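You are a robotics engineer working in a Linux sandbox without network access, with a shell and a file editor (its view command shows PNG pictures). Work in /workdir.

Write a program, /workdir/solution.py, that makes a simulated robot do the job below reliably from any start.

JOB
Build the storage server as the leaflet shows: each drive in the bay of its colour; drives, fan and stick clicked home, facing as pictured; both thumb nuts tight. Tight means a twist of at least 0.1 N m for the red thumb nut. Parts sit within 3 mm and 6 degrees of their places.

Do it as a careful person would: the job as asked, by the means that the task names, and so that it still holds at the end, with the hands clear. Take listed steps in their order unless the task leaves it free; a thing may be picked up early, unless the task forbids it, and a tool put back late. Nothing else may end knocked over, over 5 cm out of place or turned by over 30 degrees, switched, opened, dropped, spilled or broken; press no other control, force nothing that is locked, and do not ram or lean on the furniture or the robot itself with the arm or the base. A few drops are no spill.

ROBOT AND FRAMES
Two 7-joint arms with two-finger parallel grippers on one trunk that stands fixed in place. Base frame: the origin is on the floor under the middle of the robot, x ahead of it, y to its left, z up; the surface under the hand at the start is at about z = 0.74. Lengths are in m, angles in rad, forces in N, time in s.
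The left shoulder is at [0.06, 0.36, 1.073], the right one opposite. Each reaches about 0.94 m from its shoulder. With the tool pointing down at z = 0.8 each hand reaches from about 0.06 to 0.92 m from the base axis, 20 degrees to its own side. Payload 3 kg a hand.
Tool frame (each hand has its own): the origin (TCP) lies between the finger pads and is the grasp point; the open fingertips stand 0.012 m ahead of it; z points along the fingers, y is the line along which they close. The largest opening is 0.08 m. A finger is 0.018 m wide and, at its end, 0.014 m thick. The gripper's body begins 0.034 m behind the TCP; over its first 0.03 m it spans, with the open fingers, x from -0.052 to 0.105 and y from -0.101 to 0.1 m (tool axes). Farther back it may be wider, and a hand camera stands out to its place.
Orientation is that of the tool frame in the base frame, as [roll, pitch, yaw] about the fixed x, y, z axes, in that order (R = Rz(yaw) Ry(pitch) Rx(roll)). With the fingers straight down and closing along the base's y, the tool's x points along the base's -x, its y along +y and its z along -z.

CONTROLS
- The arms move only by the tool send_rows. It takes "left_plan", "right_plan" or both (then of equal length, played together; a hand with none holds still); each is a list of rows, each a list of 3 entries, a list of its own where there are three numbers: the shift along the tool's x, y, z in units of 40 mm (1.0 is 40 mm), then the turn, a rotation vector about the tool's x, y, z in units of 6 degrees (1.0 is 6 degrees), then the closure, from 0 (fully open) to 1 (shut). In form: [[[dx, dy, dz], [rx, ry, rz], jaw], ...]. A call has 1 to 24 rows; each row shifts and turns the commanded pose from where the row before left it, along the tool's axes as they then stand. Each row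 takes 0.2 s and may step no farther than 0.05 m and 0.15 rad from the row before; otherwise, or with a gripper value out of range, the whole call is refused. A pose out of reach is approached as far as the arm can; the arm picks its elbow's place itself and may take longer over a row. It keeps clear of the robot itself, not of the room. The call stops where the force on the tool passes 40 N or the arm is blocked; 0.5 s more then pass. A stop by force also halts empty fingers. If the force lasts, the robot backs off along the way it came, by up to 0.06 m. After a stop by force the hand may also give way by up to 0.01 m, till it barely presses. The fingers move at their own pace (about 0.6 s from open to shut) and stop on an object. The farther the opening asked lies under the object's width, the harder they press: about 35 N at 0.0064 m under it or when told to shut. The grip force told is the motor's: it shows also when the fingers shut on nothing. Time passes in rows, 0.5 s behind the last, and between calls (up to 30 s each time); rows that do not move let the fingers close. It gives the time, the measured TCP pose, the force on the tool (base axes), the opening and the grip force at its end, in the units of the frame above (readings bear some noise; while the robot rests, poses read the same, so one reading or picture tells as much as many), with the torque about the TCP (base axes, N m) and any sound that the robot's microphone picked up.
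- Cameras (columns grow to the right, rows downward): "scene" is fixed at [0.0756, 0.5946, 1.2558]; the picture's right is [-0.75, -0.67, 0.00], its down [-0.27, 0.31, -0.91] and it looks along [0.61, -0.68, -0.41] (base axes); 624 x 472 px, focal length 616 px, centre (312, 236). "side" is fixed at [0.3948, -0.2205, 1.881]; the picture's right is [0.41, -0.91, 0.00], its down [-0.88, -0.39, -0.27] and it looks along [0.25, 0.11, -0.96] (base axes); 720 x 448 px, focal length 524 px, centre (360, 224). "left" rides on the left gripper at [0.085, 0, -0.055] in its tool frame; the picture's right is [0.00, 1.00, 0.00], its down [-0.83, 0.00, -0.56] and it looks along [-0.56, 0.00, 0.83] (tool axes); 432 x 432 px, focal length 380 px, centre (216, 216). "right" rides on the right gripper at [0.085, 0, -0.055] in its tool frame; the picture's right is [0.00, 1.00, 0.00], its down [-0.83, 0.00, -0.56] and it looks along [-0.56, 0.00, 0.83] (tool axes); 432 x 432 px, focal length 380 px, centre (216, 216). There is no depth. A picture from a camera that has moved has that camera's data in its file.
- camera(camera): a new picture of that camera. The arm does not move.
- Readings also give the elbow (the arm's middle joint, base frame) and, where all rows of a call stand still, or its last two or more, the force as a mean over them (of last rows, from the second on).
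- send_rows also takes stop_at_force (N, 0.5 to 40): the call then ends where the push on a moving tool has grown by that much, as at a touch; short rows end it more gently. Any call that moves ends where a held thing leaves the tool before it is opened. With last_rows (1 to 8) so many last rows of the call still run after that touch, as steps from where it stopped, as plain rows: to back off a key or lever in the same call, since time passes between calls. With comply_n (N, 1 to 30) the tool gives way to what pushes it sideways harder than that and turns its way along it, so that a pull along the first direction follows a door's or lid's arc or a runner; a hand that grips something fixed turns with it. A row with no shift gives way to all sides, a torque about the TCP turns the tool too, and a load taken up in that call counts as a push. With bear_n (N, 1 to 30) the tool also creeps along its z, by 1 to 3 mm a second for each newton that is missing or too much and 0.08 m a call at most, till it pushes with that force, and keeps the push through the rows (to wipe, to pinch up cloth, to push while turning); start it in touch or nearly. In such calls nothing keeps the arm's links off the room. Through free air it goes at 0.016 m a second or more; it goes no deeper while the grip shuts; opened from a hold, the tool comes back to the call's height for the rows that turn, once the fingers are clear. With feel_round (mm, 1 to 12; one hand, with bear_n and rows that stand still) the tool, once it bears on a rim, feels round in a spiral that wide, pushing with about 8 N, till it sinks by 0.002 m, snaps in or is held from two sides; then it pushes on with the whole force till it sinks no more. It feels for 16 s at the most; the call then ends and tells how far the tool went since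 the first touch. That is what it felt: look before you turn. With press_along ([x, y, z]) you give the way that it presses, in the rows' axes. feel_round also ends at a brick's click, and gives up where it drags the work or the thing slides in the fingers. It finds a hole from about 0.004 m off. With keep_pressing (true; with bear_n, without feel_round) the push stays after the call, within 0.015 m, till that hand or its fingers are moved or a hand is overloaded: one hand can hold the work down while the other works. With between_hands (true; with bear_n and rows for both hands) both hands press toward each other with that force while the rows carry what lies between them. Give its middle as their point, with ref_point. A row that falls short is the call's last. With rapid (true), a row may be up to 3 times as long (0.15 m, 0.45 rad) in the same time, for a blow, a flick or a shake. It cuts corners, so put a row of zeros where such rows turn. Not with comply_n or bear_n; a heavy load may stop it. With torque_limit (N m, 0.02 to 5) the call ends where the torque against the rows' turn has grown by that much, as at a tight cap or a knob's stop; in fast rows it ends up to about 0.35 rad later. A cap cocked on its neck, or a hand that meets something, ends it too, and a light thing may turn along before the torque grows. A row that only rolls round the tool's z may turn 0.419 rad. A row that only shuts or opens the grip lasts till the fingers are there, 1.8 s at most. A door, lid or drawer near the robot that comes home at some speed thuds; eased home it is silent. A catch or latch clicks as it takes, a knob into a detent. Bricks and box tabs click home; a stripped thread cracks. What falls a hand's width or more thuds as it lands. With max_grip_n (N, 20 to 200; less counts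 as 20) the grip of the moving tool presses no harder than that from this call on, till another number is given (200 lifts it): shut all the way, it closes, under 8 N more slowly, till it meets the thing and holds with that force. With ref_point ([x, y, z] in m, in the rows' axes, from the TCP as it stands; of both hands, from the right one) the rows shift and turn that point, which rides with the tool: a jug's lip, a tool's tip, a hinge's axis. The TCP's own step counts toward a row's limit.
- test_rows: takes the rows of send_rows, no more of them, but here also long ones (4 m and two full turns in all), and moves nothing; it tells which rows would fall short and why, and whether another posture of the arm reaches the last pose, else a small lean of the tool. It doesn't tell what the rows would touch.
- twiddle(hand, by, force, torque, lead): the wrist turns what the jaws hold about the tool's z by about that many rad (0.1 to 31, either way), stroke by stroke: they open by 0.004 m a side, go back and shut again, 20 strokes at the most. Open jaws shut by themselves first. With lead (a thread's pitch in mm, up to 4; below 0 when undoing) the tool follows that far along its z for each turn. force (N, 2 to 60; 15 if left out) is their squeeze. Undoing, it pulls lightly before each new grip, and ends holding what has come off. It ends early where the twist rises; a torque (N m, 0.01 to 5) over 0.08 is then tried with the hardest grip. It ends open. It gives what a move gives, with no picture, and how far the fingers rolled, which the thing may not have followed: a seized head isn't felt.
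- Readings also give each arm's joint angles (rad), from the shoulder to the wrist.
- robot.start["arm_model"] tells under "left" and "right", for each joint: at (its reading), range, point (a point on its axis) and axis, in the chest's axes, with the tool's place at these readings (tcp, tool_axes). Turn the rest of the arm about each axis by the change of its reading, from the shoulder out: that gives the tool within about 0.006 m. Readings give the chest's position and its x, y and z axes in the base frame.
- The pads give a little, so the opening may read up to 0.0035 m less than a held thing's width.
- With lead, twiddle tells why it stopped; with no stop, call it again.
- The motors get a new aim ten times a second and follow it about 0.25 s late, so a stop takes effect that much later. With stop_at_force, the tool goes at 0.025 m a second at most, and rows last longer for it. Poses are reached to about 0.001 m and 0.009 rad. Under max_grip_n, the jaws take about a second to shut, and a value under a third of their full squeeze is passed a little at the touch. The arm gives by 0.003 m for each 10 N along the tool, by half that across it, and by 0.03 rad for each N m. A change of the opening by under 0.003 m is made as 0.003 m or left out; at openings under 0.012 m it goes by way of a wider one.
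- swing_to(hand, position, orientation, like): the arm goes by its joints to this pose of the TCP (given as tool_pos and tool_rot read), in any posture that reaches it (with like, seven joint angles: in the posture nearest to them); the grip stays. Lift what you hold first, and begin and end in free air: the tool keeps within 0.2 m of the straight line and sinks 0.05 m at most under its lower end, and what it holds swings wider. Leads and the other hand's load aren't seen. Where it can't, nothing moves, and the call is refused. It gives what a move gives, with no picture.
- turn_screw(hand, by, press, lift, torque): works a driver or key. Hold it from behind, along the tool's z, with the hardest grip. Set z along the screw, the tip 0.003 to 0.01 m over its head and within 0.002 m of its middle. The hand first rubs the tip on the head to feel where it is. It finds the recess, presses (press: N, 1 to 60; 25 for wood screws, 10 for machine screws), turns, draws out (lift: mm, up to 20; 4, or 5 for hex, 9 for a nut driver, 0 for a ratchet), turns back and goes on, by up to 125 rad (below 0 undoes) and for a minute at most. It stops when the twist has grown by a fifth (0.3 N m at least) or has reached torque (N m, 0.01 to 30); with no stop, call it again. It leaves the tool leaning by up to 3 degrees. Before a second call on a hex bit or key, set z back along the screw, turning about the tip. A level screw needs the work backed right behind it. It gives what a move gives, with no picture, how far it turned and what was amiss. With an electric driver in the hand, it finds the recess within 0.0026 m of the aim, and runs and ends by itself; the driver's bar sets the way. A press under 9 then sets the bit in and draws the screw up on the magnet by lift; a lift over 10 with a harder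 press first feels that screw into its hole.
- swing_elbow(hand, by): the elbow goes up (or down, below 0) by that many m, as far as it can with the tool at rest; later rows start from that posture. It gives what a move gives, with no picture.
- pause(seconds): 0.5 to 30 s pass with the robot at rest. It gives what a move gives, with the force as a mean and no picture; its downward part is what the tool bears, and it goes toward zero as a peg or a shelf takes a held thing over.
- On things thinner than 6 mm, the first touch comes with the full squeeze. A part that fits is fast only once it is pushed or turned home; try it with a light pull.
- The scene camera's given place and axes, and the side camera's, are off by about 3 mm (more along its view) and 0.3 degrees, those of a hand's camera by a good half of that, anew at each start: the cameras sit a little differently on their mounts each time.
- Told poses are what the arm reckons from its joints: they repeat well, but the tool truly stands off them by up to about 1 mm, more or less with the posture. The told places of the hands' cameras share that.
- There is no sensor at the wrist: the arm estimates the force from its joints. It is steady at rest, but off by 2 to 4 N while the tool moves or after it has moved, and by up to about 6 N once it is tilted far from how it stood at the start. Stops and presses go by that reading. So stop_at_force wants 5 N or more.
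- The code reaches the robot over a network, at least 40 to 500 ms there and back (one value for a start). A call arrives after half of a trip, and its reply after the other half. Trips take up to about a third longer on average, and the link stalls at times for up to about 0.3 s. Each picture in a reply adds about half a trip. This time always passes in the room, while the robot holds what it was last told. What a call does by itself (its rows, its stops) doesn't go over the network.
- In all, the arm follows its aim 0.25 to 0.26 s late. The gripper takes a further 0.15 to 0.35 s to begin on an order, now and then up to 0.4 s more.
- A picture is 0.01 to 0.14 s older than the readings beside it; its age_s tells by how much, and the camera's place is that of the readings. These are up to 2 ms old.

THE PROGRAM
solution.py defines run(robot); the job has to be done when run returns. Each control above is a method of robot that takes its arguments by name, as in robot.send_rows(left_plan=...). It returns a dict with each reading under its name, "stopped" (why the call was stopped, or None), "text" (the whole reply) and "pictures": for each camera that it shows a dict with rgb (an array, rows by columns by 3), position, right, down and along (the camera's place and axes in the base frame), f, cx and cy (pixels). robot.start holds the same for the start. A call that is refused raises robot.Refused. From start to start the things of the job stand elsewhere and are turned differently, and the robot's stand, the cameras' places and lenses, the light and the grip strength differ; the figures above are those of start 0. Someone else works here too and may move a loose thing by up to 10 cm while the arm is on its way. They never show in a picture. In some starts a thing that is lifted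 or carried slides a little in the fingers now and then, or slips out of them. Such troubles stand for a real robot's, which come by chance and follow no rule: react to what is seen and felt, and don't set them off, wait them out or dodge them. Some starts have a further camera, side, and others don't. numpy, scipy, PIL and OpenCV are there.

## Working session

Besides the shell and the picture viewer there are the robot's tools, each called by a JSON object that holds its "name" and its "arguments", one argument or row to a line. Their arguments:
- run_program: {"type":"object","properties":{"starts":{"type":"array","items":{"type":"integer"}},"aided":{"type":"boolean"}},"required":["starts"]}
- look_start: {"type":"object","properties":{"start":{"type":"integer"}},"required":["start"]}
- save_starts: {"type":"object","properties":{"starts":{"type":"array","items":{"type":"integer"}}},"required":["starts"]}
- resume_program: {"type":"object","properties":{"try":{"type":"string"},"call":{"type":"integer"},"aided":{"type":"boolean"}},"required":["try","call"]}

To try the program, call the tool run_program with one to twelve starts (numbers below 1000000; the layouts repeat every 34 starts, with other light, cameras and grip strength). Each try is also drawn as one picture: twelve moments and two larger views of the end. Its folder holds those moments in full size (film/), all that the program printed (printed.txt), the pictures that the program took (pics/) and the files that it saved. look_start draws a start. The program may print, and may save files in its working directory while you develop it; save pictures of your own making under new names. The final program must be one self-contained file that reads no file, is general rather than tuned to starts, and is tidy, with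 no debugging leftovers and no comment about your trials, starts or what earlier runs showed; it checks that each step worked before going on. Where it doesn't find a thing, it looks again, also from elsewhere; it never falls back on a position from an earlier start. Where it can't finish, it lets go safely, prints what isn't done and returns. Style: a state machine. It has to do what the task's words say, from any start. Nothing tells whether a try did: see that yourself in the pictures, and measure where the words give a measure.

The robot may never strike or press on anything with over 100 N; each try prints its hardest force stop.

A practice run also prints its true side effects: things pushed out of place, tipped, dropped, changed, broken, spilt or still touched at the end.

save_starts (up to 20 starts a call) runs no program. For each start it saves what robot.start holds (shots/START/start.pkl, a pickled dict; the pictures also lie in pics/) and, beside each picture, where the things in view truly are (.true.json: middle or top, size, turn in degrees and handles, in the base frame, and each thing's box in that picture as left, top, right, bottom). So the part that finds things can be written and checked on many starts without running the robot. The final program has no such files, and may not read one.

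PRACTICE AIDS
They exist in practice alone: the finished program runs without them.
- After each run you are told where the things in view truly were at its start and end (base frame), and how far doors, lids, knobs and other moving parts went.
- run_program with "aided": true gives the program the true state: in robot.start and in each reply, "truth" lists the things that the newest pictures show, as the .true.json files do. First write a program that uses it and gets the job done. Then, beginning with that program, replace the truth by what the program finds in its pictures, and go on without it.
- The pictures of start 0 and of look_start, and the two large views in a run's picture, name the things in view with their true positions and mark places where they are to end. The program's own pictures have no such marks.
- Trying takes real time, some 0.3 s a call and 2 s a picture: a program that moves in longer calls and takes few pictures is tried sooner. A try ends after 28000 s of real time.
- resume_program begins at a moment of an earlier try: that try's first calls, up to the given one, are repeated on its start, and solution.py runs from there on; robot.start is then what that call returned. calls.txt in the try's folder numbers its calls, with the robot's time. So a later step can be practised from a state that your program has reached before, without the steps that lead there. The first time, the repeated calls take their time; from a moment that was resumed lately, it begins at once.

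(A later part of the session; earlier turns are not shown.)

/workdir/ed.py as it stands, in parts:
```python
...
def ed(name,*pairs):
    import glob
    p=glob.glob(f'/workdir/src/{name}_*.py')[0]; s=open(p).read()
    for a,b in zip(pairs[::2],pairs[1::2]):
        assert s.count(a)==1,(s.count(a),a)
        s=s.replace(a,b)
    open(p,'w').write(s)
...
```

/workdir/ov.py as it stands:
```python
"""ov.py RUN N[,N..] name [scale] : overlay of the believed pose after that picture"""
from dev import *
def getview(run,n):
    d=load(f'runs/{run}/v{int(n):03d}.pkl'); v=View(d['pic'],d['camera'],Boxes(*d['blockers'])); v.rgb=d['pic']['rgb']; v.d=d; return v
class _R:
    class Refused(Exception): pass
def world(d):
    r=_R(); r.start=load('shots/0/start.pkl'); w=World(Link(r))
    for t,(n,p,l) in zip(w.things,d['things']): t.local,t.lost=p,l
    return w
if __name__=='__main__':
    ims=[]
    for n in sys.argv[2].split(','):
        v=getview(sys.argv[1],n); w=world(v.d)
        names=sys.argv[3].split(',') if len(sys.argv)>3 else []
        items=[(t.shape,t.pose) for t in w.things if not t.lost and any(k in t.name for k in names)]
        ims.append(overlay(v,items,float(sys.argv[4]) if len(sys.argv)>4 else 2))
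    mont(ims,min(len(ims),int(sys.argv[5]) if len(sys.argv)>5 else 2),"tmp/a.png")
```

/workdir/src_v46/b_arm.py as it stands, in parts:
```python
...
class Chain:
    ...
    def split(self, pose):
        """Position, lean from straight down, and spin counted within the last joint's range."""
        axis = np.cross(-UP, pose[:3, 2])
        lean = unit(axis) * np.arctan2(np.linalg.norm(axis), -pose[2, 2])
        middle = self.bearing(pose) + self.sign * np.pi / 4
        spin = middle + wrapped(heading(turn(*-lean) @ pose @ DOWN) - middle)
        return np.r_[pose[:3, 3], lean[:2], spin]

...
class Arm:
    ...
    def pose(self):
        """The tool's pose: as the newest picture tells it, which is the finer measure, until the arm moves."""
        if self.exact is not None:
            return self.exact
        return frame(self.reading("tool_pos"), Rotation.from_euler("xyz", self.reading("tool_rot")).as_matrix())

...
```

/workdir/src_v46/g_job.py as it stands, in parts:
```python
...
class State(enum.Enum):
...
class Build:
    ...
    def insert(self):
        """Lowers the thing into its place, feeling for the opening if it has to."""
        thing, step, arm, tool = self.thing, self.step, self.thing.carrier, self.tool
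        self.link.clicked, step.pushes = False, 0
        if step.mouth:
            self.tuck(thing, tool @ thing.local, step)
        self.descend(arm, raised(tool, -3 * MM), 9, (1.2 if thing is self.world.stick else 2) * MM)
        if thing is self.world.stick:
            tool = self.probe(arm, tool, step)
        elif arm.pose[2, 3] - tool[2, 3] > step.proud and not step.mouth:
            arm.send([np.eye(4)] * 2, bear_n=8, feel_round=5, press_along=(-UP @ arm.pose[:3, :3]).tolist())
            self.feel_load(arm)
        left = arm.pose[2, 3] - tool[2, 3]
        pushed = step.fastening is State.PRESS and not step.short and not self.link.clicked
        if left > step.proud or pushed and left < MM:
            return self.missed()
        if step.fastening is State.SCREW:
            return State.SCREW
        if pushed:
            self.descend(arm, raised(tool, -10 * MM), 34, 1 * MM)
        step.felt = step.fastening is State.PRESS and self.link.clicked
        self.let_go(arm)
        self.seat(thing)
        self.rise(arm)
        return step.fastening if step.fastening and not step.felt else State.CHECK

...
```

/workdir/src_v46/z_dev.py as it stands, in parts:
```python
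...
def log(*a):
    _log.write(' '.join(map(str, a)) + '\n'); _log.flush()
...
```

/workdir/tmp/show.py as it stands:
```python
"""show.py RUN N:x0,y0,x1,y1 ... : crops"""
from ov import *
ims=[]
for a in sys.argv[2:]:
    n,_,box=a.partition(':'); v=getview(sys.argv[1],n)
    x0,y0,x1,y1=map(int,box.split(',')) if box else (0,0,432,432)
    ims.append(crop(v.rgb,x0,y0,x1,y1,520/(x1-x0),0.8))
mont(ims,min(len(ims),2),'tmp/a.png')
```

View /workdir/tmp/a.png

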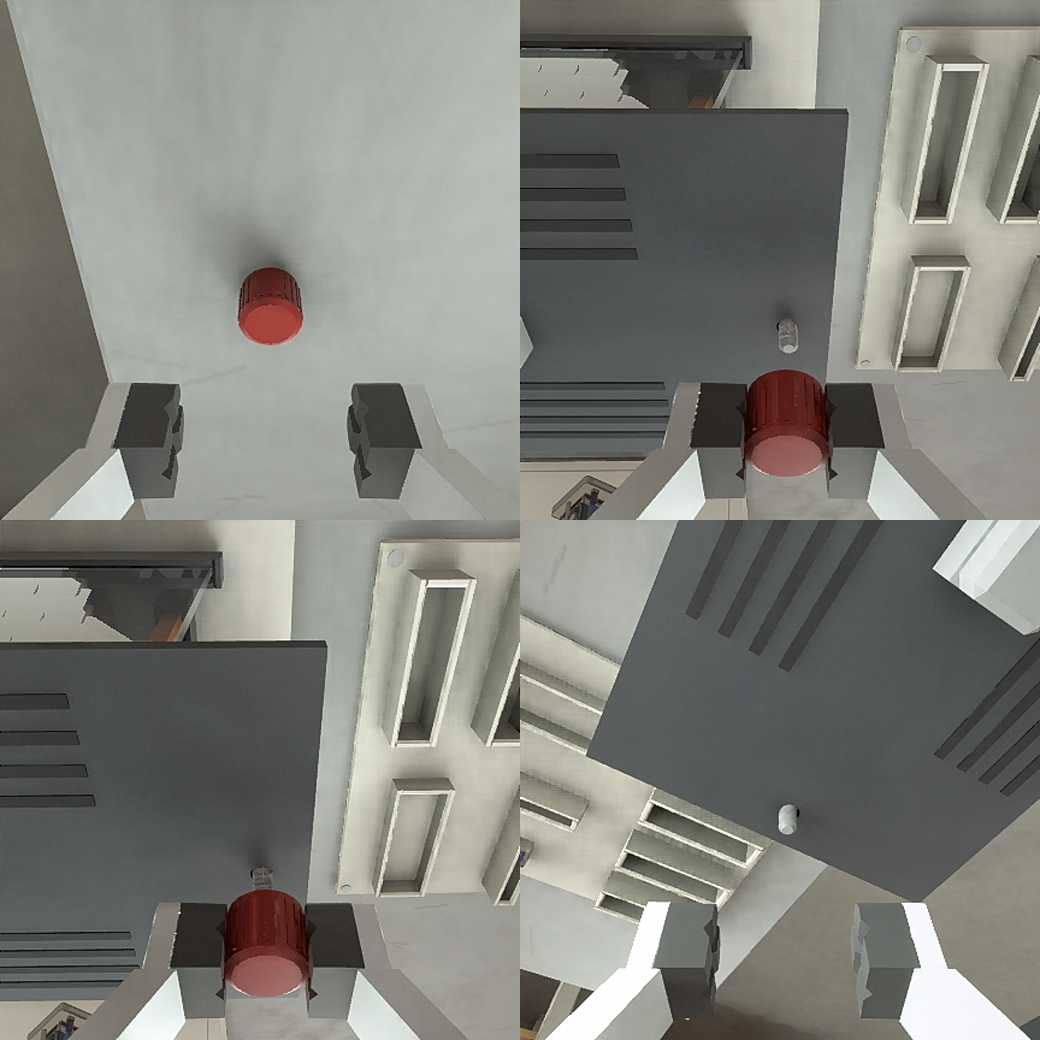

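```bash
cd /workdir; cat > tmp/nutstat.py <<'EOF'
import glob,re
rows=[]
for f in sorted(glob.glob('runs/04[5-9]_*/log.txt')+glob.glob('runs/05*_*/log.txt')):
    L=open(f).read().split('\n')
    for i,l in enumerate(L):
        if l.startswith('INSERT thumb nut'):
            g=[x for x in L[max(0,i-6):i] if 'gauge' in x]
            c=[x for x in L[max(0,i-6):i] if 'refine chassis' in x]
            pre=[x for x in L[max(0,i-6):i] if ' p[' in x]
            seg=[]
            for x in L[i+1:i+9]:
                if x.startswith('CHECK') or x.startswith('RECOVER'): break
                seg.append(x)
            def z(x): return float(re.search(r'p\[\s*(\S+)\s+(\S+)\s+([^\]\s]+)',x).group(3))
            try:
                gz=float(re.search(r'\(([^,]+),([^,]+),(\S+)',g[-1]).group(3)); cz=float(re.search(r'\(([^,]+),([^,]+),(\S+)',c[-1]).group(3))
                off=z(pre[-1])-gz
            except Exception as e: continue
            out=[]
            for x in seg:
                if ' p[' in x:
                    t='feel' if 'feel_round' in x else 'tw' if 'twiddle' in x else 'rows'
                    m=re.search(r'rolled: (\S+)',x)
                    out.append(f"{t}:{z(x)-off-cz:.1f}"+(f"/{m.group(1)}" if m else '')+('!' if 'thud' in x or 'nothing' in x else ''))
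            print(f.split('/')[1],f'{off:.1f}',' '.join(out))
EOF
python tmp/nutstat.py | awk '{print}' | tail -150
```

```text
046_start1099 13.2 rows:139.8 tw:137.4/17.977 tw:134.9/15.708 tw:134.2/4.102 rows:173.6
046_start1099 14.1 rows:139.1 tw:137.8/19.722 tw:138.3/15.708 tw:137.9/2.356 rows:171.3
046_start1100 15.9 rows:140.1 tw:137.6/17.453 tw:135.4/15.708 tw:134.5/4.555 rows:169.8
046_start1100 13.1 rows:141.2 tw:138.4/18.5 tw:137.0/15.708 tw:136.0/3.648 rows:173.2
046_start1101 13.6 rows:142.1 feel:138.6 tw:135.6/19.897 tw:133.3/15.708 tw:133.6/1.937 rows:172.0
046_start1101 12.9 rows:140.6 tw:139.2/17.977 tw:138.7/15.708 tw:138.8/4.084 rows:174.1
046_start1103 12.6 rows:140.0 tw:139.2/17.802 tw:137.0/15.708 tw:136.7/4.084 rows:173.0
046_start1103 13.5 rows:140.1 tw:136.7/19.722 tw:133.7/15.708 tw:134.1/1.937 rows:172.1
046_start1104 14.1 rows:139.6 tw:137.7/17.802 tw:137.1/15.708 tw:136.2/4.538 rows:172.3
046_start1105 13.7 rows:138.6 tw:136.7/17.628 tw:134.4/15.708 tw:133.9/4.538 rows:172.1
046_start1105 12.5 rows:140.9 tw:139.4/18.675 tw:137.5/15.533 tw:137.1/3.648 rows:174.3
046_start1106 13.4 rows:139.5 tw:137.8/17.802 tw:136.0/15.708 tw:135.3/4.102 rows:171.5
046_start1107 12.9 rows:140.2 tw:139.3/17.802 tw:137.1/15.708 tw:136.5/4.102 rows:172.5
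046_start1107 13.0 rows:142.8 feel:139.4 tw:137.8/17.279 tw:136.6/15.708 tw:135.7/4.992 rows:172.7
046_start1108 12.5 rows:142.3 feel:138.6 tw:136.6/19.722 tw:134.6/15.708 tw:134.3/2.356 rows:173.0
046_start1109 12.6 rows:142.8 feel:139.0 tw:135.7/19.722 tw:134.9/12.566 tw:135.0/5.445 rows:173.3
046_start1109 12.5 rows:139.4 tw:135.9/18.326 tw:135.1/15.708 tw:136.0/3.648 rows:173.3
048_start1102 13.1 rows:140.4 tw:137.8/19.722 tw:135.5/15.708 tw:135.0/2.356 rows:173.6
048_start1102 12.6 rows:138.9 tw:137.2/17.977 tw:136.8/15.708 tw:136.8/3.927 rows:173.0
048_start1108 12.9 rows:140.7 tw:138.8/19.199 tw:136.8/15.708 tw:136.3/2.356 rows:173.3
048_start1108 12.9 rows:138.7 tw:133.6/20.001 tw:133.6/15.708 tw:133.6/1.937 rows:172.5
048_start1110 13.6 rows:139.9 tw:138.4/17.453 tw:136.8/18.85 tw:136.9/1.518 rows:172.4
048_start1110 13.3 rows:140.8 tw:138.9/17.977 tw:136.5/18.85 tw:136.8/2.583 rows:173.9
048_start1112 13.9 rows:139.6 tw:138.6/17.628 tw:136.8/15.708 tw:136.0/4.102 rows:172.1
048_start1112 12.4 rows:140.4 tw:140.0/19.548 tw:139.6/15.708 tw:139.7/2.356 rows:174.3
048_start1114 13.6 rows:139.9 tw:137.3/19.548 tw:136.6/15.708 tw:136.2/2.356 rows:172.4
048_start1114 13.4 rows:139.6 tw:136.8/19.199 tw:136.0/15.708 tw:136.0/2.356 rows:172.7
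048_start1115 12.3 rows:140.0 tw:137.7/18.326 tw:136.6/15.708 tw:136.2/3.648 rows:173.0
048_start1115 13.0 rows:140.2 tw:138.9/19.024 tw:138.0/18.85 tw:138.8/1.606 rows:173.6
048_start1116 13.2 rows:139.3 tw:137.5/17.977 tw:135.3/15.708 tw:135.2/4.102 rows:172.3
048_start1116 16.2 rows:142.2 feel:138.5 tw:135.9/19.548 tw:134.0/15.708 tw:133.4/2.356 rows:168.7
048_start1117 13.7 rows:139.4 tw:136.9/18.151 tw:135.5/15.533 tw:135.0/4.102 rows:172.3
048_start1117 13.8 rows:140.1 tw:138.0/18.85 tw:136.1/15.708 tw:136.0/3.211 rows:172.8
048_start1118 13.3 rows:139.8 tw:138.5/18.5 tw:136.7/15.708 tw:136.5/3.63 rows:173.1
048_start1118 13.2 rows:139.1 tw:136.1/16.93 tw:133.9/15.708 tw:133.9/4.992 rows:172.7
052_start1106 13.2 rows:139.5 tw:137.9/17.802 tw:135.9/15.708 tw:135.3/4.538 rows:172.7
052_start1106 13.0 rows:139.8 tw:137.3/17.628 tw:135.2/15.708 tw:134.8/4.538 rows:173.6
052_start1111 13.5 rows:139.0 tw:135.7/17.628 tw:133.2/15.708 tw:132.9/4.381 rows:171.5
052_start1111 12.5 rows:140.4 tw:137.1/18.151 tw:135.9/15.708 tw:136.0/3.665 rows:175.0
052_start1113 13.5 rows:139.0 tw:139.4/17.453 tw:139.0/15.708 tw:138.8/4.992 rows:171.8
052_start1113 13.1 rows:139.7 tw:137.9/16.755 tw:136.2/15.708 tw:136.1/5.428 rows:173.4
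052_start1114 13.2 rows:140.4 tw:138.4/18.85 tw:136.8/15.533 tw:136.0/3.211 rows:174.1
052_start1114 13.6 rows:140.4 tw:138.6/20.001 tw:137.4/16.057 tw:137.3/1.484 rows:173.1
052_start1116 12.6 rows:140.0 tw:136.9/19.024 tw:135.0/15.708 tw:134.9/3.211 rows:173.6
052_start1116 16.2 rows:142.7 feel:139.4 tw:137.4/19.373 tw:135.0/15.708 tw:134.6/2.356 rows:169.8
052_start1119 12.5 rows:139.0 tw:137.1/17.628 tw:135.3/15.708 tw:134.6/4.555 rows:172.7
052_start1119 12.7 rows:140.3 tw:138.2/17.279 tw:136.2/15.708 tw:135.3/4.992 rows:173.6
052_start1120 13.8 rows:139.3 tw:137.7/17.802 tw:136.2/15.708 tw:135.8/4.538 rows:172.6
052_start1120 13.0 rows:139.8 tw:138.1/17.802 tw:137.0/15.708 tw:137.1/4.102 rows:172.7
052_start1121 12.6 rows:143.5 feel:140.2 tw:138.0/19.199 tw:136.3/15.708 tw:135.2/2.356 rows:173.8
052_start1121 13.4 rows:143.2 feel:139.6 tw:136.5/17.628 tw:134.8/15.708 tw:134.9/4.538 rows:173.0
052_start1122 13.8 rows:139.5 tw:136.8/18.326 tw:134.3/15.708 tw:134.2/3.648 rows:173.2
052_start1122 13.8 rows:139.7 tw:137.7/19.722 tw:137.1/15.533 tw:137.0/2.356 rows:172.7
052_start1123 12.5 rows:140.4 tw:138.1/19.373 tw:135.8/15.708 tw:135.3/2.356 rows:174.0
052_start1123 13.6 rows:140.0 tw:137.9/19.373 tw:135.3/15.882 tw:135.6/2.356 rows:173.2
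052_start1124 13.4 rows:140.0 tw:138.2/17.977 tw:137.2/15.708 tw:136.2/4.084 rows:172.8
052_start1124 13.4 rows:139.7 tw:136.9/17.628 tw:133.9/15.708 tw:133.9/4.538 rows:173.3
053_start1125 13.0 rows:139.7 tw:138.0/19.373 tw:135.0/18.85 tw:134.8/0.297 rows:173.4
053_start1125 12.3 rows:140.2 tw:137.4/18.85 tw:135.6/15.708 tw:135.1/3.211 rows:174.1
053_start1126 13.3 rows:141.0 tw:140.3/18.326 tw:141.2/15.708 tw:141.3/3.648 rows:174.1
053_start1126 13.4 rows:139.6 tw:139.2/17.628 tw:138.3/15.708 tw:137.4/4.538 rows:173.2
053_start1127 13.7 rows:142.5 feel:138.2 tw:136.1/18.85 tw:135.1/15.708 tw:134.4/3.229 rows:171.8
053_start1127 13.7 rows:140.6 tw:138.3/17.628 tw:136.8/15.708 tw:137.3/4.363 rows:173.9
053_start1128 12.5 rows:140.4 tw:137.4/17.453 tw:135.4/15.708 tw:135.3/4.538 rows:173.9
053_start1128 13.0 rows:140.4 tw:138.4/18.85 tw:137.9/15.708 tw:138.0/3.7 rows:173.2
053_start1129 12.7 rows:139.1 tw:135.9/19.897 tw:134.4/15.533 tw:134.7/2.356 rows:173.0
053_start1129 14.0 rows:139.7 tw:136.5/16.93 tw:134.5/15.708 tw:133.5/5.445 rows:172.3
053_start1130 13.4 rows:138.2 tw:135.9/17.453 tw:134.3/15.708 tw:133.4/4.555 rows:171.0
053_start1130 13.2 rows:140.3 tw:138.0/17.104 tw:135.4/15.708 tw:134.6/9.233 tw:134.8/2.077 rows:172.3
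053_start1133 13.1 rows:139.5 tw:139.3/19.548 tw:137.5/15.708 tw:137.3/2.374 rows:172.4
053_start1133 12.9 rows:142.7 feel:139.0 tw:137.2/18.5 tw:134.8/15.708 tw:135.2/3.211 rows:173.2
053_start1134 12.6 rows:138.8 tw:136.4/17.104 tw:134.3/16.232 tw:134.1/4.538 rows:172.2
053_start1134 14.0 rows:141.0 tw:139.9/19.024 tw:140.0/15.708 tw:139.8/3.211 rows:173.8
053_start1135 13.0 rows:139.8 tw:138.2/19.548 tw:137.5/15.708 tw:137.0/2.356 rows:172.9
053_start1135 14.0 rows:143.5 feel:139.9 tw:139.0/19.024 tw:137.6/15.708 tw:137.7/2.356 rows:172.8
053_start1137 13.3 rows:139.0 tw:135.9/17.453 tw:134.0/15.708 tw:133.9/4.538 rows:171.7
053_start1137 13.7 rows:140.2 tw:139.7/18.675 tw:138.9/15.708 tw:137.7/3.211 rows:172.8
054_start1131 13.0 rows:140.2 tw:138.4/18.85 tw:136.5/15.708 tw:136.2/3.211 rows:173.3
054_start1131 13.8 rows:140.5 tw:137.6/18.151 tw:135.9/15.708 tw:135.6/3.648 rows:172.5
054_start1132 12.9 rows:140.4 tw:139.9/17.628 tw:138.4/15.708 tw:137.6/4.538 rows:174.0
054_start1132 15.6 rows:140.4 tw:139.2/17.977 tw:137.3/15.708 tw:137.0/4.084 rows:170.9
054_start1138 12.5 rows:139.6 tw:137.1/17.802 tw:136.2/15.708 tw:135.8/4.538 rows:172.7
054_start1138 12.9 rows:141.3 tw:140.3/18.5 tw:140.2/15.533 tw:139.8/3.648 rows:174.4
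054_start1139 14.0 rows:143.0 feel:139.5 tw:137.3/17.628 tw:135.2/15.708 tw:134.8/4.084 rows:172.3
054_start1139 13.9 rows:139.3 tw:136.9/18.326 tw:134.5/15.708 tw:134.2/3.648 rows:172.5
054_start1140 12.7 rows:141.1 tw:139.0/16.755 tw:137.9/15.708 tw:138.0/4.992 rows:175.2
054_start1140 13.5 rows:139.8 tw:137.1/17.279 tw:135.4/15.708 tw:134.8/4.538 rows:172.8
054_start1141 13.5 rows:139.1 tw:137.7/17.977 tw:135.5/15.708 tw:135.7/4.084 rows:171.8
054_start1141 13.0 rows:140.5 tw:138.8/17.279 tw:137.1/15.708 tw:136.7/4.992 rows:172.9
054_start1142 13.6 rows:140.5 tw:137.4/19.373 tw:135.4/15.708 tw:134.8/2.356 rows:173.6
054_start1142 14.3 rows:140.7 tw:140.4/20.001 tw:138.7/15.708 tw:138.9/1.937 rows:173.2
054_start1143 12.0 rows:140.5 tw:139.5/17.104 tw:137.9/15.708 tw:137.7/4.992 rows:173.6
054_start1143 13.0 rows:142.8 feel:139.8 tw:137.2/18.151 tw:134.8/15.533 tw:134.9/3.648 rows:173.5
054_start1144 12.7 rows:142.8 feel:138.7 tw:135.8/19.548 tw:135.1/15.708 tw:135.1/2.356 rows:173.2
054_start1144 12.8 rows:142.8 tw:139.8/1.047! rows:172.7
054_start1145 13.5 rows:138.7 tw:136.0/17.628 tw:134.1/15.708 tw:133.3/4.381 rows:170.9
054_start1145 13.8 rows:140.7 tw:139.1/17.628 tw:137.0/15.533 tw:136.5/4.555 rows:173.2
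054_start1146 13.0 rows:143.4 feel:140.0 tw:138.8/17.628 tw:136.6/15.708 tw:135.7/4.102 rows:173.6
054_start1146 13.9 rows:142.5 feel:139.7 tw:136.5/20.001 tw:135.3/15.708 tw:136.1/1.937 rows:172.3
054_start1147 12.3 rows:139.5 tw:137.5/17.453 tw:135.2/15.708 tw:135.0/4.538 rows:173.4
054_start1147 13.0 rows:141.3 tw:138.8/19.199 tw:136.5/15.708 tw:135.8/2.356 rows:174.3
```

```bash
cd /workdir; sed -i "s#glob.glob('runs/04\[5-9\]_\*/log.txt')+glob.glob('runs/05\*_\*/log.txt')#glob.glob('runs/*/log.txt')#" tmp/nutstat.py; python tmp/nutstat.py > tmp/nutstat.txt; wc -l tmp/nutstat.txt; grep -E "feel|!" tmp/nutstat.txt | sort -k3 | cut -c1-120; grep -h -A2 "^INSERT thumb nut" runs/*/log.txt | grep feel_round | sed 's/.*gap/gap/' | cut -c1-200 | sed 's/[0-9.]\+/N/g' | sort | uniq -c
```

```text
158 tmp/nutstat.txt
039_start1078 13.0 rows:132.1! tw:128.5/1.92! rows:174.4
035_start91 13.3 rows:137.6 tw:134.5/1.571! rows:167.4
035_start110 13.3 rows:138.3 tw:135.1/1.92! rows:167.6
035_start90 13.6 rows:141.9 feel:137.5 tw:135.5/17.977 tw:132.7/15.708 tw:133.0/5.009 rows:171.5
039_start1075 13.2 rows:142.0 feel:139.0 tw:136.3/19.024 tw:134.4/15.708 tw:134.4/3.211 rows:172.7
046_start1101 13.6 rows:142.1 feel:138.6 tw:135.6/19.897 tw:133.3/15.708 tw:133.6/1.937 rows:172.0
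039_start1083 13.0 rows:142.1 tw:138.6/3.665! rows:172.5
048_start1116 16.2 rows:142.2 feel:138.5 tw:135.9/19.548 tw:134.0/15.708 tw:133.4/2.356 rows:168.7
046_start1108 12.5 rows:142.3 feel:138.6 tw:136.6/19.722 tw:134.6/15.708 tw:134.3/2.356 rows:173.0
039_start1082 12.6 rows:142.4 feel:139.4 tw:137.9/19.548 tw:137.2/15.708 tw:136.9/2.356 rows:173.2
053_start1127 13.7 rows:142.5 feel:138.2 tw:136.1/18.85 tw:135.1/15.708 tw:134.4/3.229 rows:171.8
054_start1146 13.9 rows:142.5 feel:139.7 tw:136.5/20.001 tw:135.3/15.708 tw:136.1/1.937 rows:172.3
035_start88 13.5 rows:142.6 feel:139.2 tw:137.8/18.85 tw:135.5/15.708 tw:134.7/7.889 rows:172.0
039_start1082 13.6 rows:142.6 feel:140.0 tw:138.1/19.722 tw:136.2/15.708 tw:136.2/2.356 rows:173.9
053_start1133 12.9 rows:142.7 feel:139.0 tw:137.2/18.5 tw:134.8/15.708 tw:135.2/3.211 rows:173.2
052_start1116 16.2 rows:142.7 feel:139.4 tw:137.4/19.373 tw:135.0/15.708 tw:134.6/2.356 rows:169.8
054_start1144 12.7 rows:142.8 feel:138.7 tw:135.8/19.548 tw:135.1/15.708 tw:135.1/2.356 rows:173.2
046_start1109 12.6 rows:142.8 feel:139.0 tw:135.7/19.722 tw:134.9/12.566 tw:135.0/5.445 rows:173.3
046_start1107 13.0 rows:142.8 feel:139.4 tw:137.8/17.279 tw:136.6/15.708 tw:135.7/4.992 rows:172.7
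054_start1143 13.0 rows:142.8 feel:139.8 tw:137.2/18.151 tw:134.8/15.533 tw:134.9/3.648 rows:173.5
054_start1144 12.8 rows:142.8 tw:139.8/1.047! rows:172.7
039_start1077 13.5 rows:142.9 feel:139.3 tw:137.9/17.279 tw:135.8/15.708 tw:134.6/4.992 rows:172.7
054_start1139 14.0 rows:143.0 feel:139.5 tw:137.3/17.628 tw:135.2/15.708 tw:134.8/4.084 rows:172.3
037_start1047 13.0 rows:143.1 feel:139.6 tw:138.2/17.802 tw:135.9/16.232 tw:135.1/4.695 rows:173.3
052_start1121 13.4 rows:143.2 feel:139.6 tw:136.5/17.628 tw:134.8/15.708 tw:134.9/4.538 rows:173.0
039_start1079 12.7 rows:143.3 feel:139.6 tw:137.0/18.675 tw:135.3/15.708 tw:134.7/3.211 rows:174.0
054_start1146 13.0 rows:143.4 feel:140.0 tw:138.8/17.628 tw:136.6/15.708 tw:135.7/4.102 rows:173.6
053_start1135 14.0 rows:143.5 feel:139.9 tw:139.0/19.024 tw:137.6/15.708 tw:137.7/2.356 rows:172.8
052_start1121 12.6 rows:143.5 feel:140.2 tw:138.0/19.199 tw:136.3/15.708 tw:135.2/2.356 rows:173.8
039_start1076 12.8 rows:143.6 feel:140.8 tw:140.3/17.104 tw:137.7/15.708 tw:136.8/4.817 rows:172.9
039_start1085 12.9 rows:143.8 feel:140.3 tw:137.5/19.373 tw:136.4/15.708 tw:136.2/2.356 rows:174.6
039_start1080 12.6 rows:147.2 feel:144.0
      3 gapN/N the left tool went since the first touch: [-N, -N, -N] | stopped in row N (left hand): it sank and bears again, or is held from two sides; the commanded pose is now the measu
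      1 gapN/N the left tool went since the first touch: [-N, N, -N] | stopped in row N (left hand): it sank and bears again, or is held from two sides; the commanded pose is now the measur
      2 gapN/N the left tool went since the first touch: [N, -N, -N] | stopped in row N (left hand): it sank and bears again, or is held from two sides; the commanded pose is now the measur
      1 gapN/N the left tool went since the first touch: [N, -N, -N] | stopped in row N (left hand): it sank and bears again, or is held from two sides; the commanded pose is now the measure
      3 gapN/N the right tool went since the first touch: [-N, -N, -N] | stopped in row N (right hand): it sank and bears again, or is held from two sides; the commanded pose is now the mea
      8 gapN/N the right tool went since the first touch: [-N, N, -N] | stopped in row N (right hand): it sank and bears again, or is held from two sides; the commanded pose is now the meas
      2 gapN/N the right tool went since the first touch: [-N, N, -N] | stopped in row N (right hand): it sank and bears again, or is held from two sides; the commanded pose is now the measu
      1 gapN/N the right tool went since the first touch: [-N, N, N] | stopped in row N (right hand): it sank and bears again, or is held from two sides; the commanded pose is now the measured
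      1 gapN/N the right tool went since the first touch: [-N, N, N] | stopped in row N (right hand): it sank and bears again, or is held from two sides; the commanded pose is now the measured on
      1 gapN/N the right tool went since the first touch: [N, -N, -N] | stopped in row N (right hand): it sank and bears again, or is held from two sides; the commanded pose is now the measu
      1 gapN/N the right tool went since the first touch: [N, -N, -N] | stopped in row N (right hand): it sank and bears again, or is held from two sides; the commanded pose is now the measure
      2 gapN/N the right tool went since the first touch: [N, N, -N] | stopped in row N (right hand): it sank and bears again, or is held from two sides; the commanded pose is now the measu
      1 gapN/N the right tool went since the first touch: [N, N, -N] | stopped in row N (right hand): it sank and bears again, or is held from two sides; the commanded pose is now the measured
```

```bash
cd /workdir; PYTHONPATH=$PYTHONPATH:. python tmp/show.py 054_start1144 337 339 344 346; sed -n 575,600p runs/054_start1144/log.txt | cut -c1-200
```

```text
   #344 picture right
   #345 t1150 r 8  p[ 578.2 -364.4  410.2] F[3.3 4.4 2.3] gap79.6/0 
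   #346 picture right
      locate thumb nut False [0.04, 0.0, 0.12, 0.0, 0.06, 0.04, 0.14, 0.0, 0.13, 0.07, 0.04, 0.02, 0.04, 0.07, 0.0, 0.0, 0.0, 0.0, 0.0, 0.0, 0.0, 0.0, 0.0, 0.0, 0.0, 0.0, 0.0, 0.0, 0.0, 0.0, 0.0, 0.0,
   #347 t1159 r 6  p[ 742.1 -417.9  417.9] F[1.7 2.3 1.4] gap79.6/0 
   #348 picture right
   #349 t1161 r 8  p[ 741.7 -200.5  415.9] F[1.7 0.9 0.7] gap79.6/0 
   #350 picture right
   #351 t1167 r 24  p[ 546.9 -400.4  392.1] F[2.5 2.1 0.3] gap79.6/0 
   #352 t1170 r 12  p[ 449.5 -499.9  380.9] F[ 1.1  3.  -0.6] gap79.6/0 
   #353 t1176 l 24  p[643.7 201.  403.5] F[-1.5 -0.8  1.8] gap79.6/0 
   #354 t1179 l 12  p[741.5  50.1 414.9] F[ 0.2 -1.8  0.7] gap79.6/0 
   #355 picture left
   #356 t1181 l 10  p[738.5 321.3 416.2] F[ 0.1 -2.2  0.8] gap79.6/0 
   #357 picture left
      locate thumb nut False [0.04, 0.0, 0.12, 0.0, 0.03, 0.05, 0.12, 0.07, 0.0, 0.0, 0.1, 0.02, 0.0, 0.0, 0.0, 0.0, 0.0, 0.0, 0.0, 0.0, 0.0, 0.0, 0.0, 0.0, 0.0, 0.0, 0.0, 0.0, 0.0, 0.0, 0.0, 0.0, 0.0
TROUBLE not found: thumb nut
RECOVER thumb nut
CHOOSE 
SURVEY 
   #358 t1197 l 7  p[547.2 250.1 410.2] F[-0.3 -1.9  1.5] gap79.6/0 
   #359 picture left
   #360 t1200 l 9  p[546.   -8.2 412.5] F[-0.7 -2.3  1.3] gap79.6/0 
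   #361 picture left
   #362 t1205 l 24  p[486.  313.1 393.2] F[ 0.4 -1.9  1. ] gap79.6/0 
   #363 t1209 l 14  p[451.3 501.5 381.2] F[ 1.8 -1.7  0.4] gap79.6/0 
```

View /workdir/tmp/a.png

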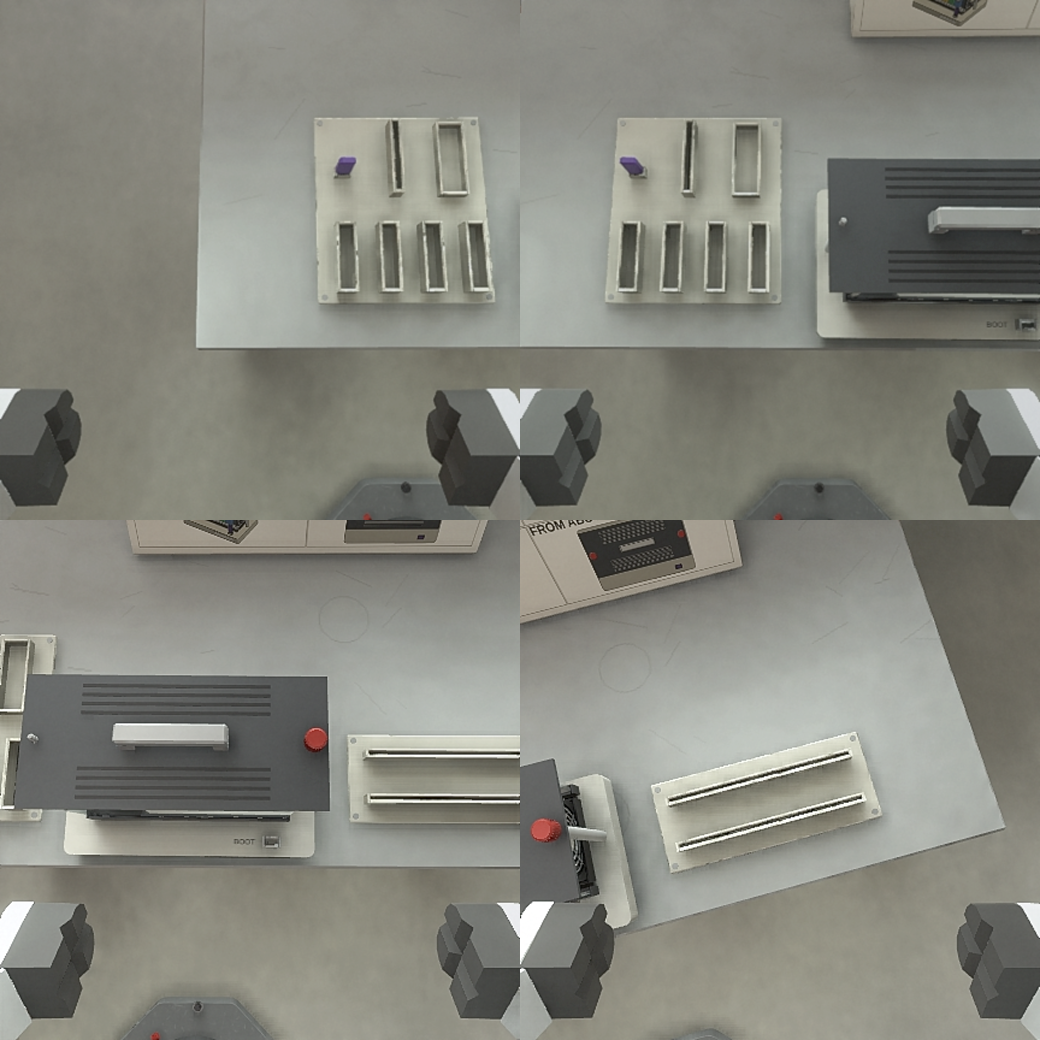

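```bash
cd /workdir; cat ed.py | head -30; python - <<'EOF'
from ed import *
ed('g',"        elif arm.pose[2, 3] - tool[2, 3] > step.proud and not step.mouth:\n","        elif step.fastening is State.SCREW or arm.pose[2, 3] - tool[2, 3] > step.proud and not step.mouth:\n")
EOF
ls runs/054_start1138/s*.pkl | tail -6; grep -n "^PICK thumb nut\|^CHECK lid\|^PICK boot" runs/054_start1138/log.txt; grep -A3 "^CHECK lid" runs/054_start1138/log.txt | cut -c1-100; cat mk.py; cat src/z_dev.py
```

```text
"""tiny exact-replace helper"""
def ed(name,*pairs):
    import glob
    p=glob.glob(f'/workdir/src/{name}_*.py')[0]; s=open(p).read()
    for a,b in zip(pairs[::2],pairs[1::2]):
        assert s.count(a)==1,(s.count(a),a)
        s=s.replace(a,b)
    open(p,'w').write(s)
def cut(name,start,end,new):
    import glob
    p=glob.glob(f'/workdir/src/{name}_*.py')[0]; s=open(p).read()
    assert s.count(start)==1,(s.count(start),start)
    i=s.index(start); j=s.index(end,i+len(start)) if end else len(s)
    open(p,'w').write(s[:i]+new+s[j:])
runs/054_start1138/s209.pkl
runs/054_start1138/s227.pkl
runs/054_start1138/s245.pkl
runs/054_start1138/s264.pkl
runs/054_start1138/s284.pkl
runs/054_start1138/s303.pkl
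384:CHECK lid
389:PICK thumb nut
422:PICK thumb nut
451:PICK thumb nut
486:PICK boot stick
CHECK lid
   #227 picture right
      locate lid True [0.59] (670.6,-79.3,132.7 h-87.7 l0.1) d[ 0.   0.3 -0.1][-0.1 -0.1 -0.2] 0.2s
CHOOSE 
"""mk.py [final] [stop=EXPR] [resume=DIR:N] [hook=FILE]"""
import sys,glob,pickle
a=dict(x.split('=',1) if '=' in x else (x,1) for x in sys.argv[1:])
src=''.join(open(f).read() for f in sorted(glob.glob('/workdir/src/[a-y]_*.py')))
if 'final' not in a:
    src+=open('/workdir/src/z_dev.py').read()
    src+=f"STOP = {'lambda b, s: '+a['stop'] if 'stop' in a else None}\n"
    src+=f"CAP = {a.get('cap',800)}\n"
    r=None
    if 'resume' in a:
        d,n=a['resume'].split(':'); r=pickle.load(open(f'/workdir/runs/{d}/s{int(n):03d}.pkl','rb')); r['n']=int(n)
        r=pickle.dumps(r)
    src+=f"RESUME = {r!r}\n"
    if 'hook' in a: src+=open(a['hook']).read()
compile(src,'s','exec'); open('/workdir/solution.py','w').write(src); print(len(src.split('\n')),'lines')


# ================================================================ development hooks (not part of the final program)
import pickle, time, re, traceback
np.set_printoptions(precision=1, suppress=True, linewidth=200)
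_log = None
_B = None
_n = [0]; _n0 = [0]; _t0 = time.time()
def log(*a):
    _log.write(' '.join(map(str, a)) + '\n'); _log.flush()
def _p(T):
    return f"({T[0,3]*1000:.1f},{T[1,3]*1000:.1f},{(T[2,3]-BENCH_Z)*1000:.1f} h{heading(T)/DEG:.1f} l{np.arccos(np.clip(abs(T[2,2]),0,1))/DEG:.1f})"
def _d(A, B):
    s = untwist(inverse(A) @ B); return f"{s[:3]*1000}{s[3:]/DEG}"
class _Cap(BaseException): pass
_call = Link.call
def _c(self, control, **k):
    if _n[0] - _n0[0] > CAP or time.time() - _t0 > 7000: raise _Cap('development cap')
    r = _call(self, control, **k); _n[0] += 1
    side = k.get('hand') or k.get('camera') or ('left' if 'left_plan' in k else 'right')
    extra = ' | '.join(l for l in r['text'].split('\n') if l.strip() and 'mean force' not in l and 'stops so far' not in l and not re.match(r'(t|left_\w+|right_\w+|\w+ angles|chest \w+|truth|\w+ joints allow.*?):', l))
    if control != 'camera':
        opt = {a: b for a, b in k.items() if 'plan' not in a and a != 'hand'}
        n = len(k.get(side + '_plan', ()))
        P = np.array(r[side + '_tool_pos']) * 1000 - [0, 0, 740]
        log(f"   #{_n[0]} t{r['t']:.0f} {side[0]} {control if control!='send_rows' else n} {opt or ''} p{P} F{np.array(r[side+'_force'])} gap{r[side+'_finger_gap']*1000:.1f}/{r[side+'_finger_force']:.0f}", extra[:400])
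    else:
        self.pic = r['pictures'][side]
    if 'truth' in r: self.truth = r['truth']
    return r
Link.call = _c
_pic = World.picture
def _picture(self, arm):
    v = _pic(self, arm); v.n = _n[0]
    pickle.dump(dict(pic=self.link.pic, camera=v.camera, blockers=(v.blockers.centre, v.blockers.axes, v.blockers.half), tool=arm.pose, side=arm.side, gap=arm.gap,
                     things=[(t.name, t.pose, t.lost) for t in self.things], truth=getattr(self.link, 'truth', None)), open(f'v{_n[0]:03d}.pkl', 'wb'))
    log(f"   #{_n[0]} picture {arm.side}")
    return v
World.picture = _picture
_bf = best_fit
def best_fit(shape, guesses, *a, **k):
    p, m = _bf(shape, guesses, *a, **k); _marks.append(round(m, 2)); return p, m
_marks = []
def _wrap(name):
    f = getattr(World, name)
    def g(self, thing, views, *a, **k):
        before = thing.pose; _marks.clear(); t = time.time(); r = f(self, thing, views, *a, **k)
        log(f"      {name} {thing.name} {r if isinstance(r,bool) else round(r,2)} {_marks or ''} {_p(thing.pose)} d{_d(before, thing.pose) if apart(before,thing.pose)[0]<0.3 else ''} {time.time()-t:.1f}s")
        return r
    setattr(World, name, g)
for _name in ('locate', 'refine', 'gauge'): _wrap(_name)
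def _state(s):
    f = getattr(Build, s)
    def g(self):
        log(f"{s.upper()} {self.thing.name if self.thing and s not in ('choose','survey','slide') else ''}"); t = time.time()
        if STOP and STOP(self, s): return State.DONE
        if s == 'choose':
            pickle.dump(dict(things=[(t.local, t.lost, None if t.carrier is None else getattr(t.carrier, 'side', 'chassis')) for t in self.world.things],
                             fallen=[(t.fallen, t.origin) for t in self.world.things], done=[x.done for x in self.steps], aligned=self.aligned, arms=[(a.camera_offset, a.opening, a.width) for a in self.world.arms],
                             model=self.link.readings['arm_model'], readings={k: v for k, v in self.link.readings.items() if k not in ('pictures','truth')}, thing=self.thing and self.world.things.index(self.thing)), open(f's{_n[0]:03d}.pkl', 'wb'))
        try: r = f(self)
        except Trouble as e:
            log('TROUBLE', e); raise
        except Exception:
            log('BUG', traceback.format_exc()); raise
        if s == 'choose' and r in (State.PICK, State.CARRY, State.HAND_OVER):
            c = self.plan
            log(f"   plan {self.thing.name} {'seat' if c.final else 'relay'} {c.first.arm.side} cost{c.first.cost:.2f} tool{_p(self.thing.pose@c.first.grip.pose)} goal{c.goal is not None and _p(c.goal)}", f"via {_p(c.meeting)} tool{_p(c.meeting@c.second.grip.pose)}" if c.second else '', f'{time.time()-t:.1f}s')
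        return r
    setattr(Build, s, g)
for _s in State:
    if hasattr(Build, _s.name.lower()): _state(_s.name.lower())
def run(robot):
    global _log, _B
    _log = open('log.txt', 'w'); t = time.time()
    saved = pickle.loads(RESUME) if RESUME else None
    if saved and 'arm_model' not in robot.start: robot.start['arm_model'] = saved['model']
    _B = b = Build(robot)
    if saved:
        _n0[0] = _n[0] = saved['n']; w = b.world
        for th, (local, lost, car) in zip(w.things, saved['things']):
            th.local, th.lost, th.carrier = local, lost, {None: None, 'chassis': w.chassis, 'left': w.arms[0], 'right': w.arms[1]}[car]
        for th, f in zip(w.things, saved.get('fallen', ())): th.fallen, th.origin = f
        for x, d in zip(b.steps, saved['done']): x.done = d
        if b.steps[8].done: w.merge_lid()
        for a, (o, op, wd) in zip(w.arms, saved['arms']): a.camera_offset, a.opening, a.width = o, op, wd
        b.aligned = saved['aligned']; b.thing = None if saved['thing'] is None else w.things[saved['thing']]
        _sv = Build.survey
        def once(self):
            Build.survey = _sv; return State.CHOOSE
        Build.survey = once
    try: b.run()
    except (Exception, _Cap):
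        log(traceback.format_exc()); print(traceback.format_exc()[-600:])
    log(f"END done={sum(x.done for x in b.steps)} real {time.time()-t:.0f}s cpu {time.process_time():.0f}s sim {b.link.readings['t']:.0f}s")
```

```bash
cd /workdir; cp -r src src_v47; python mk.py resume=054_start1138:227 cap=200 "stop=b.steps[10].done and s=='choose'"
```

```text
2460 lines
```

{"name": "resume_program", "arguments": {
  "try": "054_start1138",
  "call": 227
}}

```text
start 1138: the program ran to its end; ended at 1106 s after 59 calls; force stops 0; side effects: none; picture: runs/055_start1138/film.png
truly, at the start (base frame, m): server chassis middle [0.79, -0.085, 0.812], turned 59.0 degrees; dust filter middle [0.775, 0.195, 0.792], turned -90.0 degrees; clear side panel middle [0.636, -0.37, 0.795], turned -90.0 degrees; clear side panel middle [0.684, -0.37, 0.795], turned -90.0 degrees; server lid middle [0.796, -0.449, 0.754], turned 84.0 degrees; red taped drive middle [0.66, 0.161, 0.794], turned -90.0 degrees; yellow taped drive middle [0.66, 0.255, 0.794], turned -90.0 degrees; green taped drive middle [0.66, 0.114, 0.794], turned -90.0 degrees; blue taped drive middle [0.66, 0.208, 0.794], turned -90.0 degrees; server fan middle [0.775, 0.13, 0.784], turned -90.0 degrees; red thumb nut middle [0.877, 0.121, 0.747], turned 161.0 degrees; red thumb nut middle [0.598, -0.416, 0.747], turned 121.0 degrees; purple boot stick middle [0.76, 0.255, 0.765], turned -90.0 degrees
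truly, at the end (base frame, m): server chassis middle [0.655, -0.08, 0.812], turned -87.0 degrees; dust filter middle [0.666, 0.006, 0.816], turned -88.0 degrees; clear side panel middle [0.615, -0.082, 0.819], turned -87.0 degrees; clear side panel middle [0.724, -0.077, 0.819], turned -87.0 degrees; server lid middle [0.67, -0.079, 0.886], turned 92.0 degrees; red taped drive middle [0.667, -0.031, 0.82], turned -87.0 degrees; yellow taped drive middle [0.669, -0.063, 0.82], turned -87.0 degrees; green taped drive middle [0.67, -0.095, 0.82], turned -87.0 degrees; blue taped drive middle [0.671, -0.127, 0.82], turned -88.0 degrees; server fan middle [0.673, -0.166, 0.808], turned -87.0 degrees; red thumb nut middle [0.664, 0.038, 0.883], turned 149.0 degrees; red thumb nut middle [0.675, -0.196, 0.883], turned 111.0 degrees; purple boot stick middle [0.76, 0.255, 0.765], turned -90.0 degrees; leaflet middle [1.052, -0.031, 0.873], turned -93.0 degrees
```

```bash
cd /workdir; grep -A8 "^INSERT thumb nut" runs/055_start1138/log.txt | cut -c1-330
```

```text
INSERT thumb nut
   #240 t669 r 10 {'stop_at_force': 9} p[ 675.3 -196.   154.6] F[ 1.4 -1.2  0.8] gap17.4/25 stopped in row 8 (right hand): the force on the tool changed by as much as was asked; the commanded pose now lies on the row's line, as far along as the tool got
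   #241 t674 r 2 {'bear_n': 8, 'feel_round': 5, 'press_along': [0.015999317342071415, -0.004592049599692472, 0.9998614578655696]} p[ 676.  -196.   154.2] F[ 0.3 -1.5  1.2] gap17.2/25 the right tool went since the first touch: [0.0007, 0.0, -0.0005] | stopped in row 2 (right hand): it sank and bears again, or is held from two sid
SCREW thumb nut
   #242 t736 r twiddle {'by': 20, 'force': 15, 'torque': 0.2, 'lead': 0.8} p[ 674.4 -196.6  152. ] F[ 0.  -1.2  0.1] gap28.1/0 fingers rolled: 17.802 | strokes: 7
   #243 t797 r twiddle {'by': 20, 'force': 15, 'torque': 0.2, 'lead': 0.8} p[ 674.8 -196.5  150. ] F[ 0.9 -0.7  1.2] gap28.1/0 fingers rolled: 15.708 | strokes: 6
   #244 t832 r twiddle {'by': 20, 'force': 40, 'torque': 0.2, 'lead': 0.8} p[ 674.5 -196.5  149.9] F[ 0.1 -1.3  1.4] gap28.0/0 fingers rolled: 4.538 | strokes: 4 | stopped: the twist at the wrist rose to the torque asked for
   #245 t834 r 8  p[ 673.9 -196.5  187. ] F[ 2.  -2.1 -0.6] gap30.9/0 
CHECK thumb nut
--
INSERT thumb nut
   #280 t931 l 10 {'stop_at_force': 9} p[664.9  37.4 154.5] F[-0.9 -1.4  0.9] gap17.1/24 stopped in row 8 (left hand): the force on the tool changed by as much as was asked; the commanded pose now lies on the row's line, as far along as the tool got
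   #281 t948 l 2 {'bear_n': 8, 'feel_round': 5, 'press_along': [0.004999979166692708, 0.003592600953326276, 0.9999810465337443]} p[665.4  35.9 152.6] F[ 2.8 -2.1  6.1] gap17.1/24 the left tool went since the first touch: [0.0004, -0.0013, -0.0017]
SCREW thumb nut
   #282 t1010 l twiddle {'by': 20, 'force': 15, 'torque': 0.2, 'lead': 0.8} p[664.2  37.9 151.6] F[-0.6 -2.2  0.2] gap28.1/0 fingers rolled: 19.024 | strokes: 7
   #283 t1070 l twiddle {'by': 20, 'force': 15, 'torque': 0.2, 'lead': 0.8} p[663.8  38.3 151. ] F[-1.8 -2.2 -0.4] gap28.1/0 fingers rolled: 15.708 | strokes: 6
   #284 t1104 l twiddle {'by': 20, 'force': 40, 'torque': 0.2, 'lead': 0.8} p[663.9  38.4 150.6] F[-0.6 -2.1  0.3] gap27.9/0 fingers rolled: 3.037 | strokes: 4 | stopped: the twist at the wrist rose to the torque asked for
   #285 t1106 l 8  p[663.5  38.3 186.6] F[ 0.2 -1.9 -0.1] gap30.9/0 
CHECK thumb nut
```

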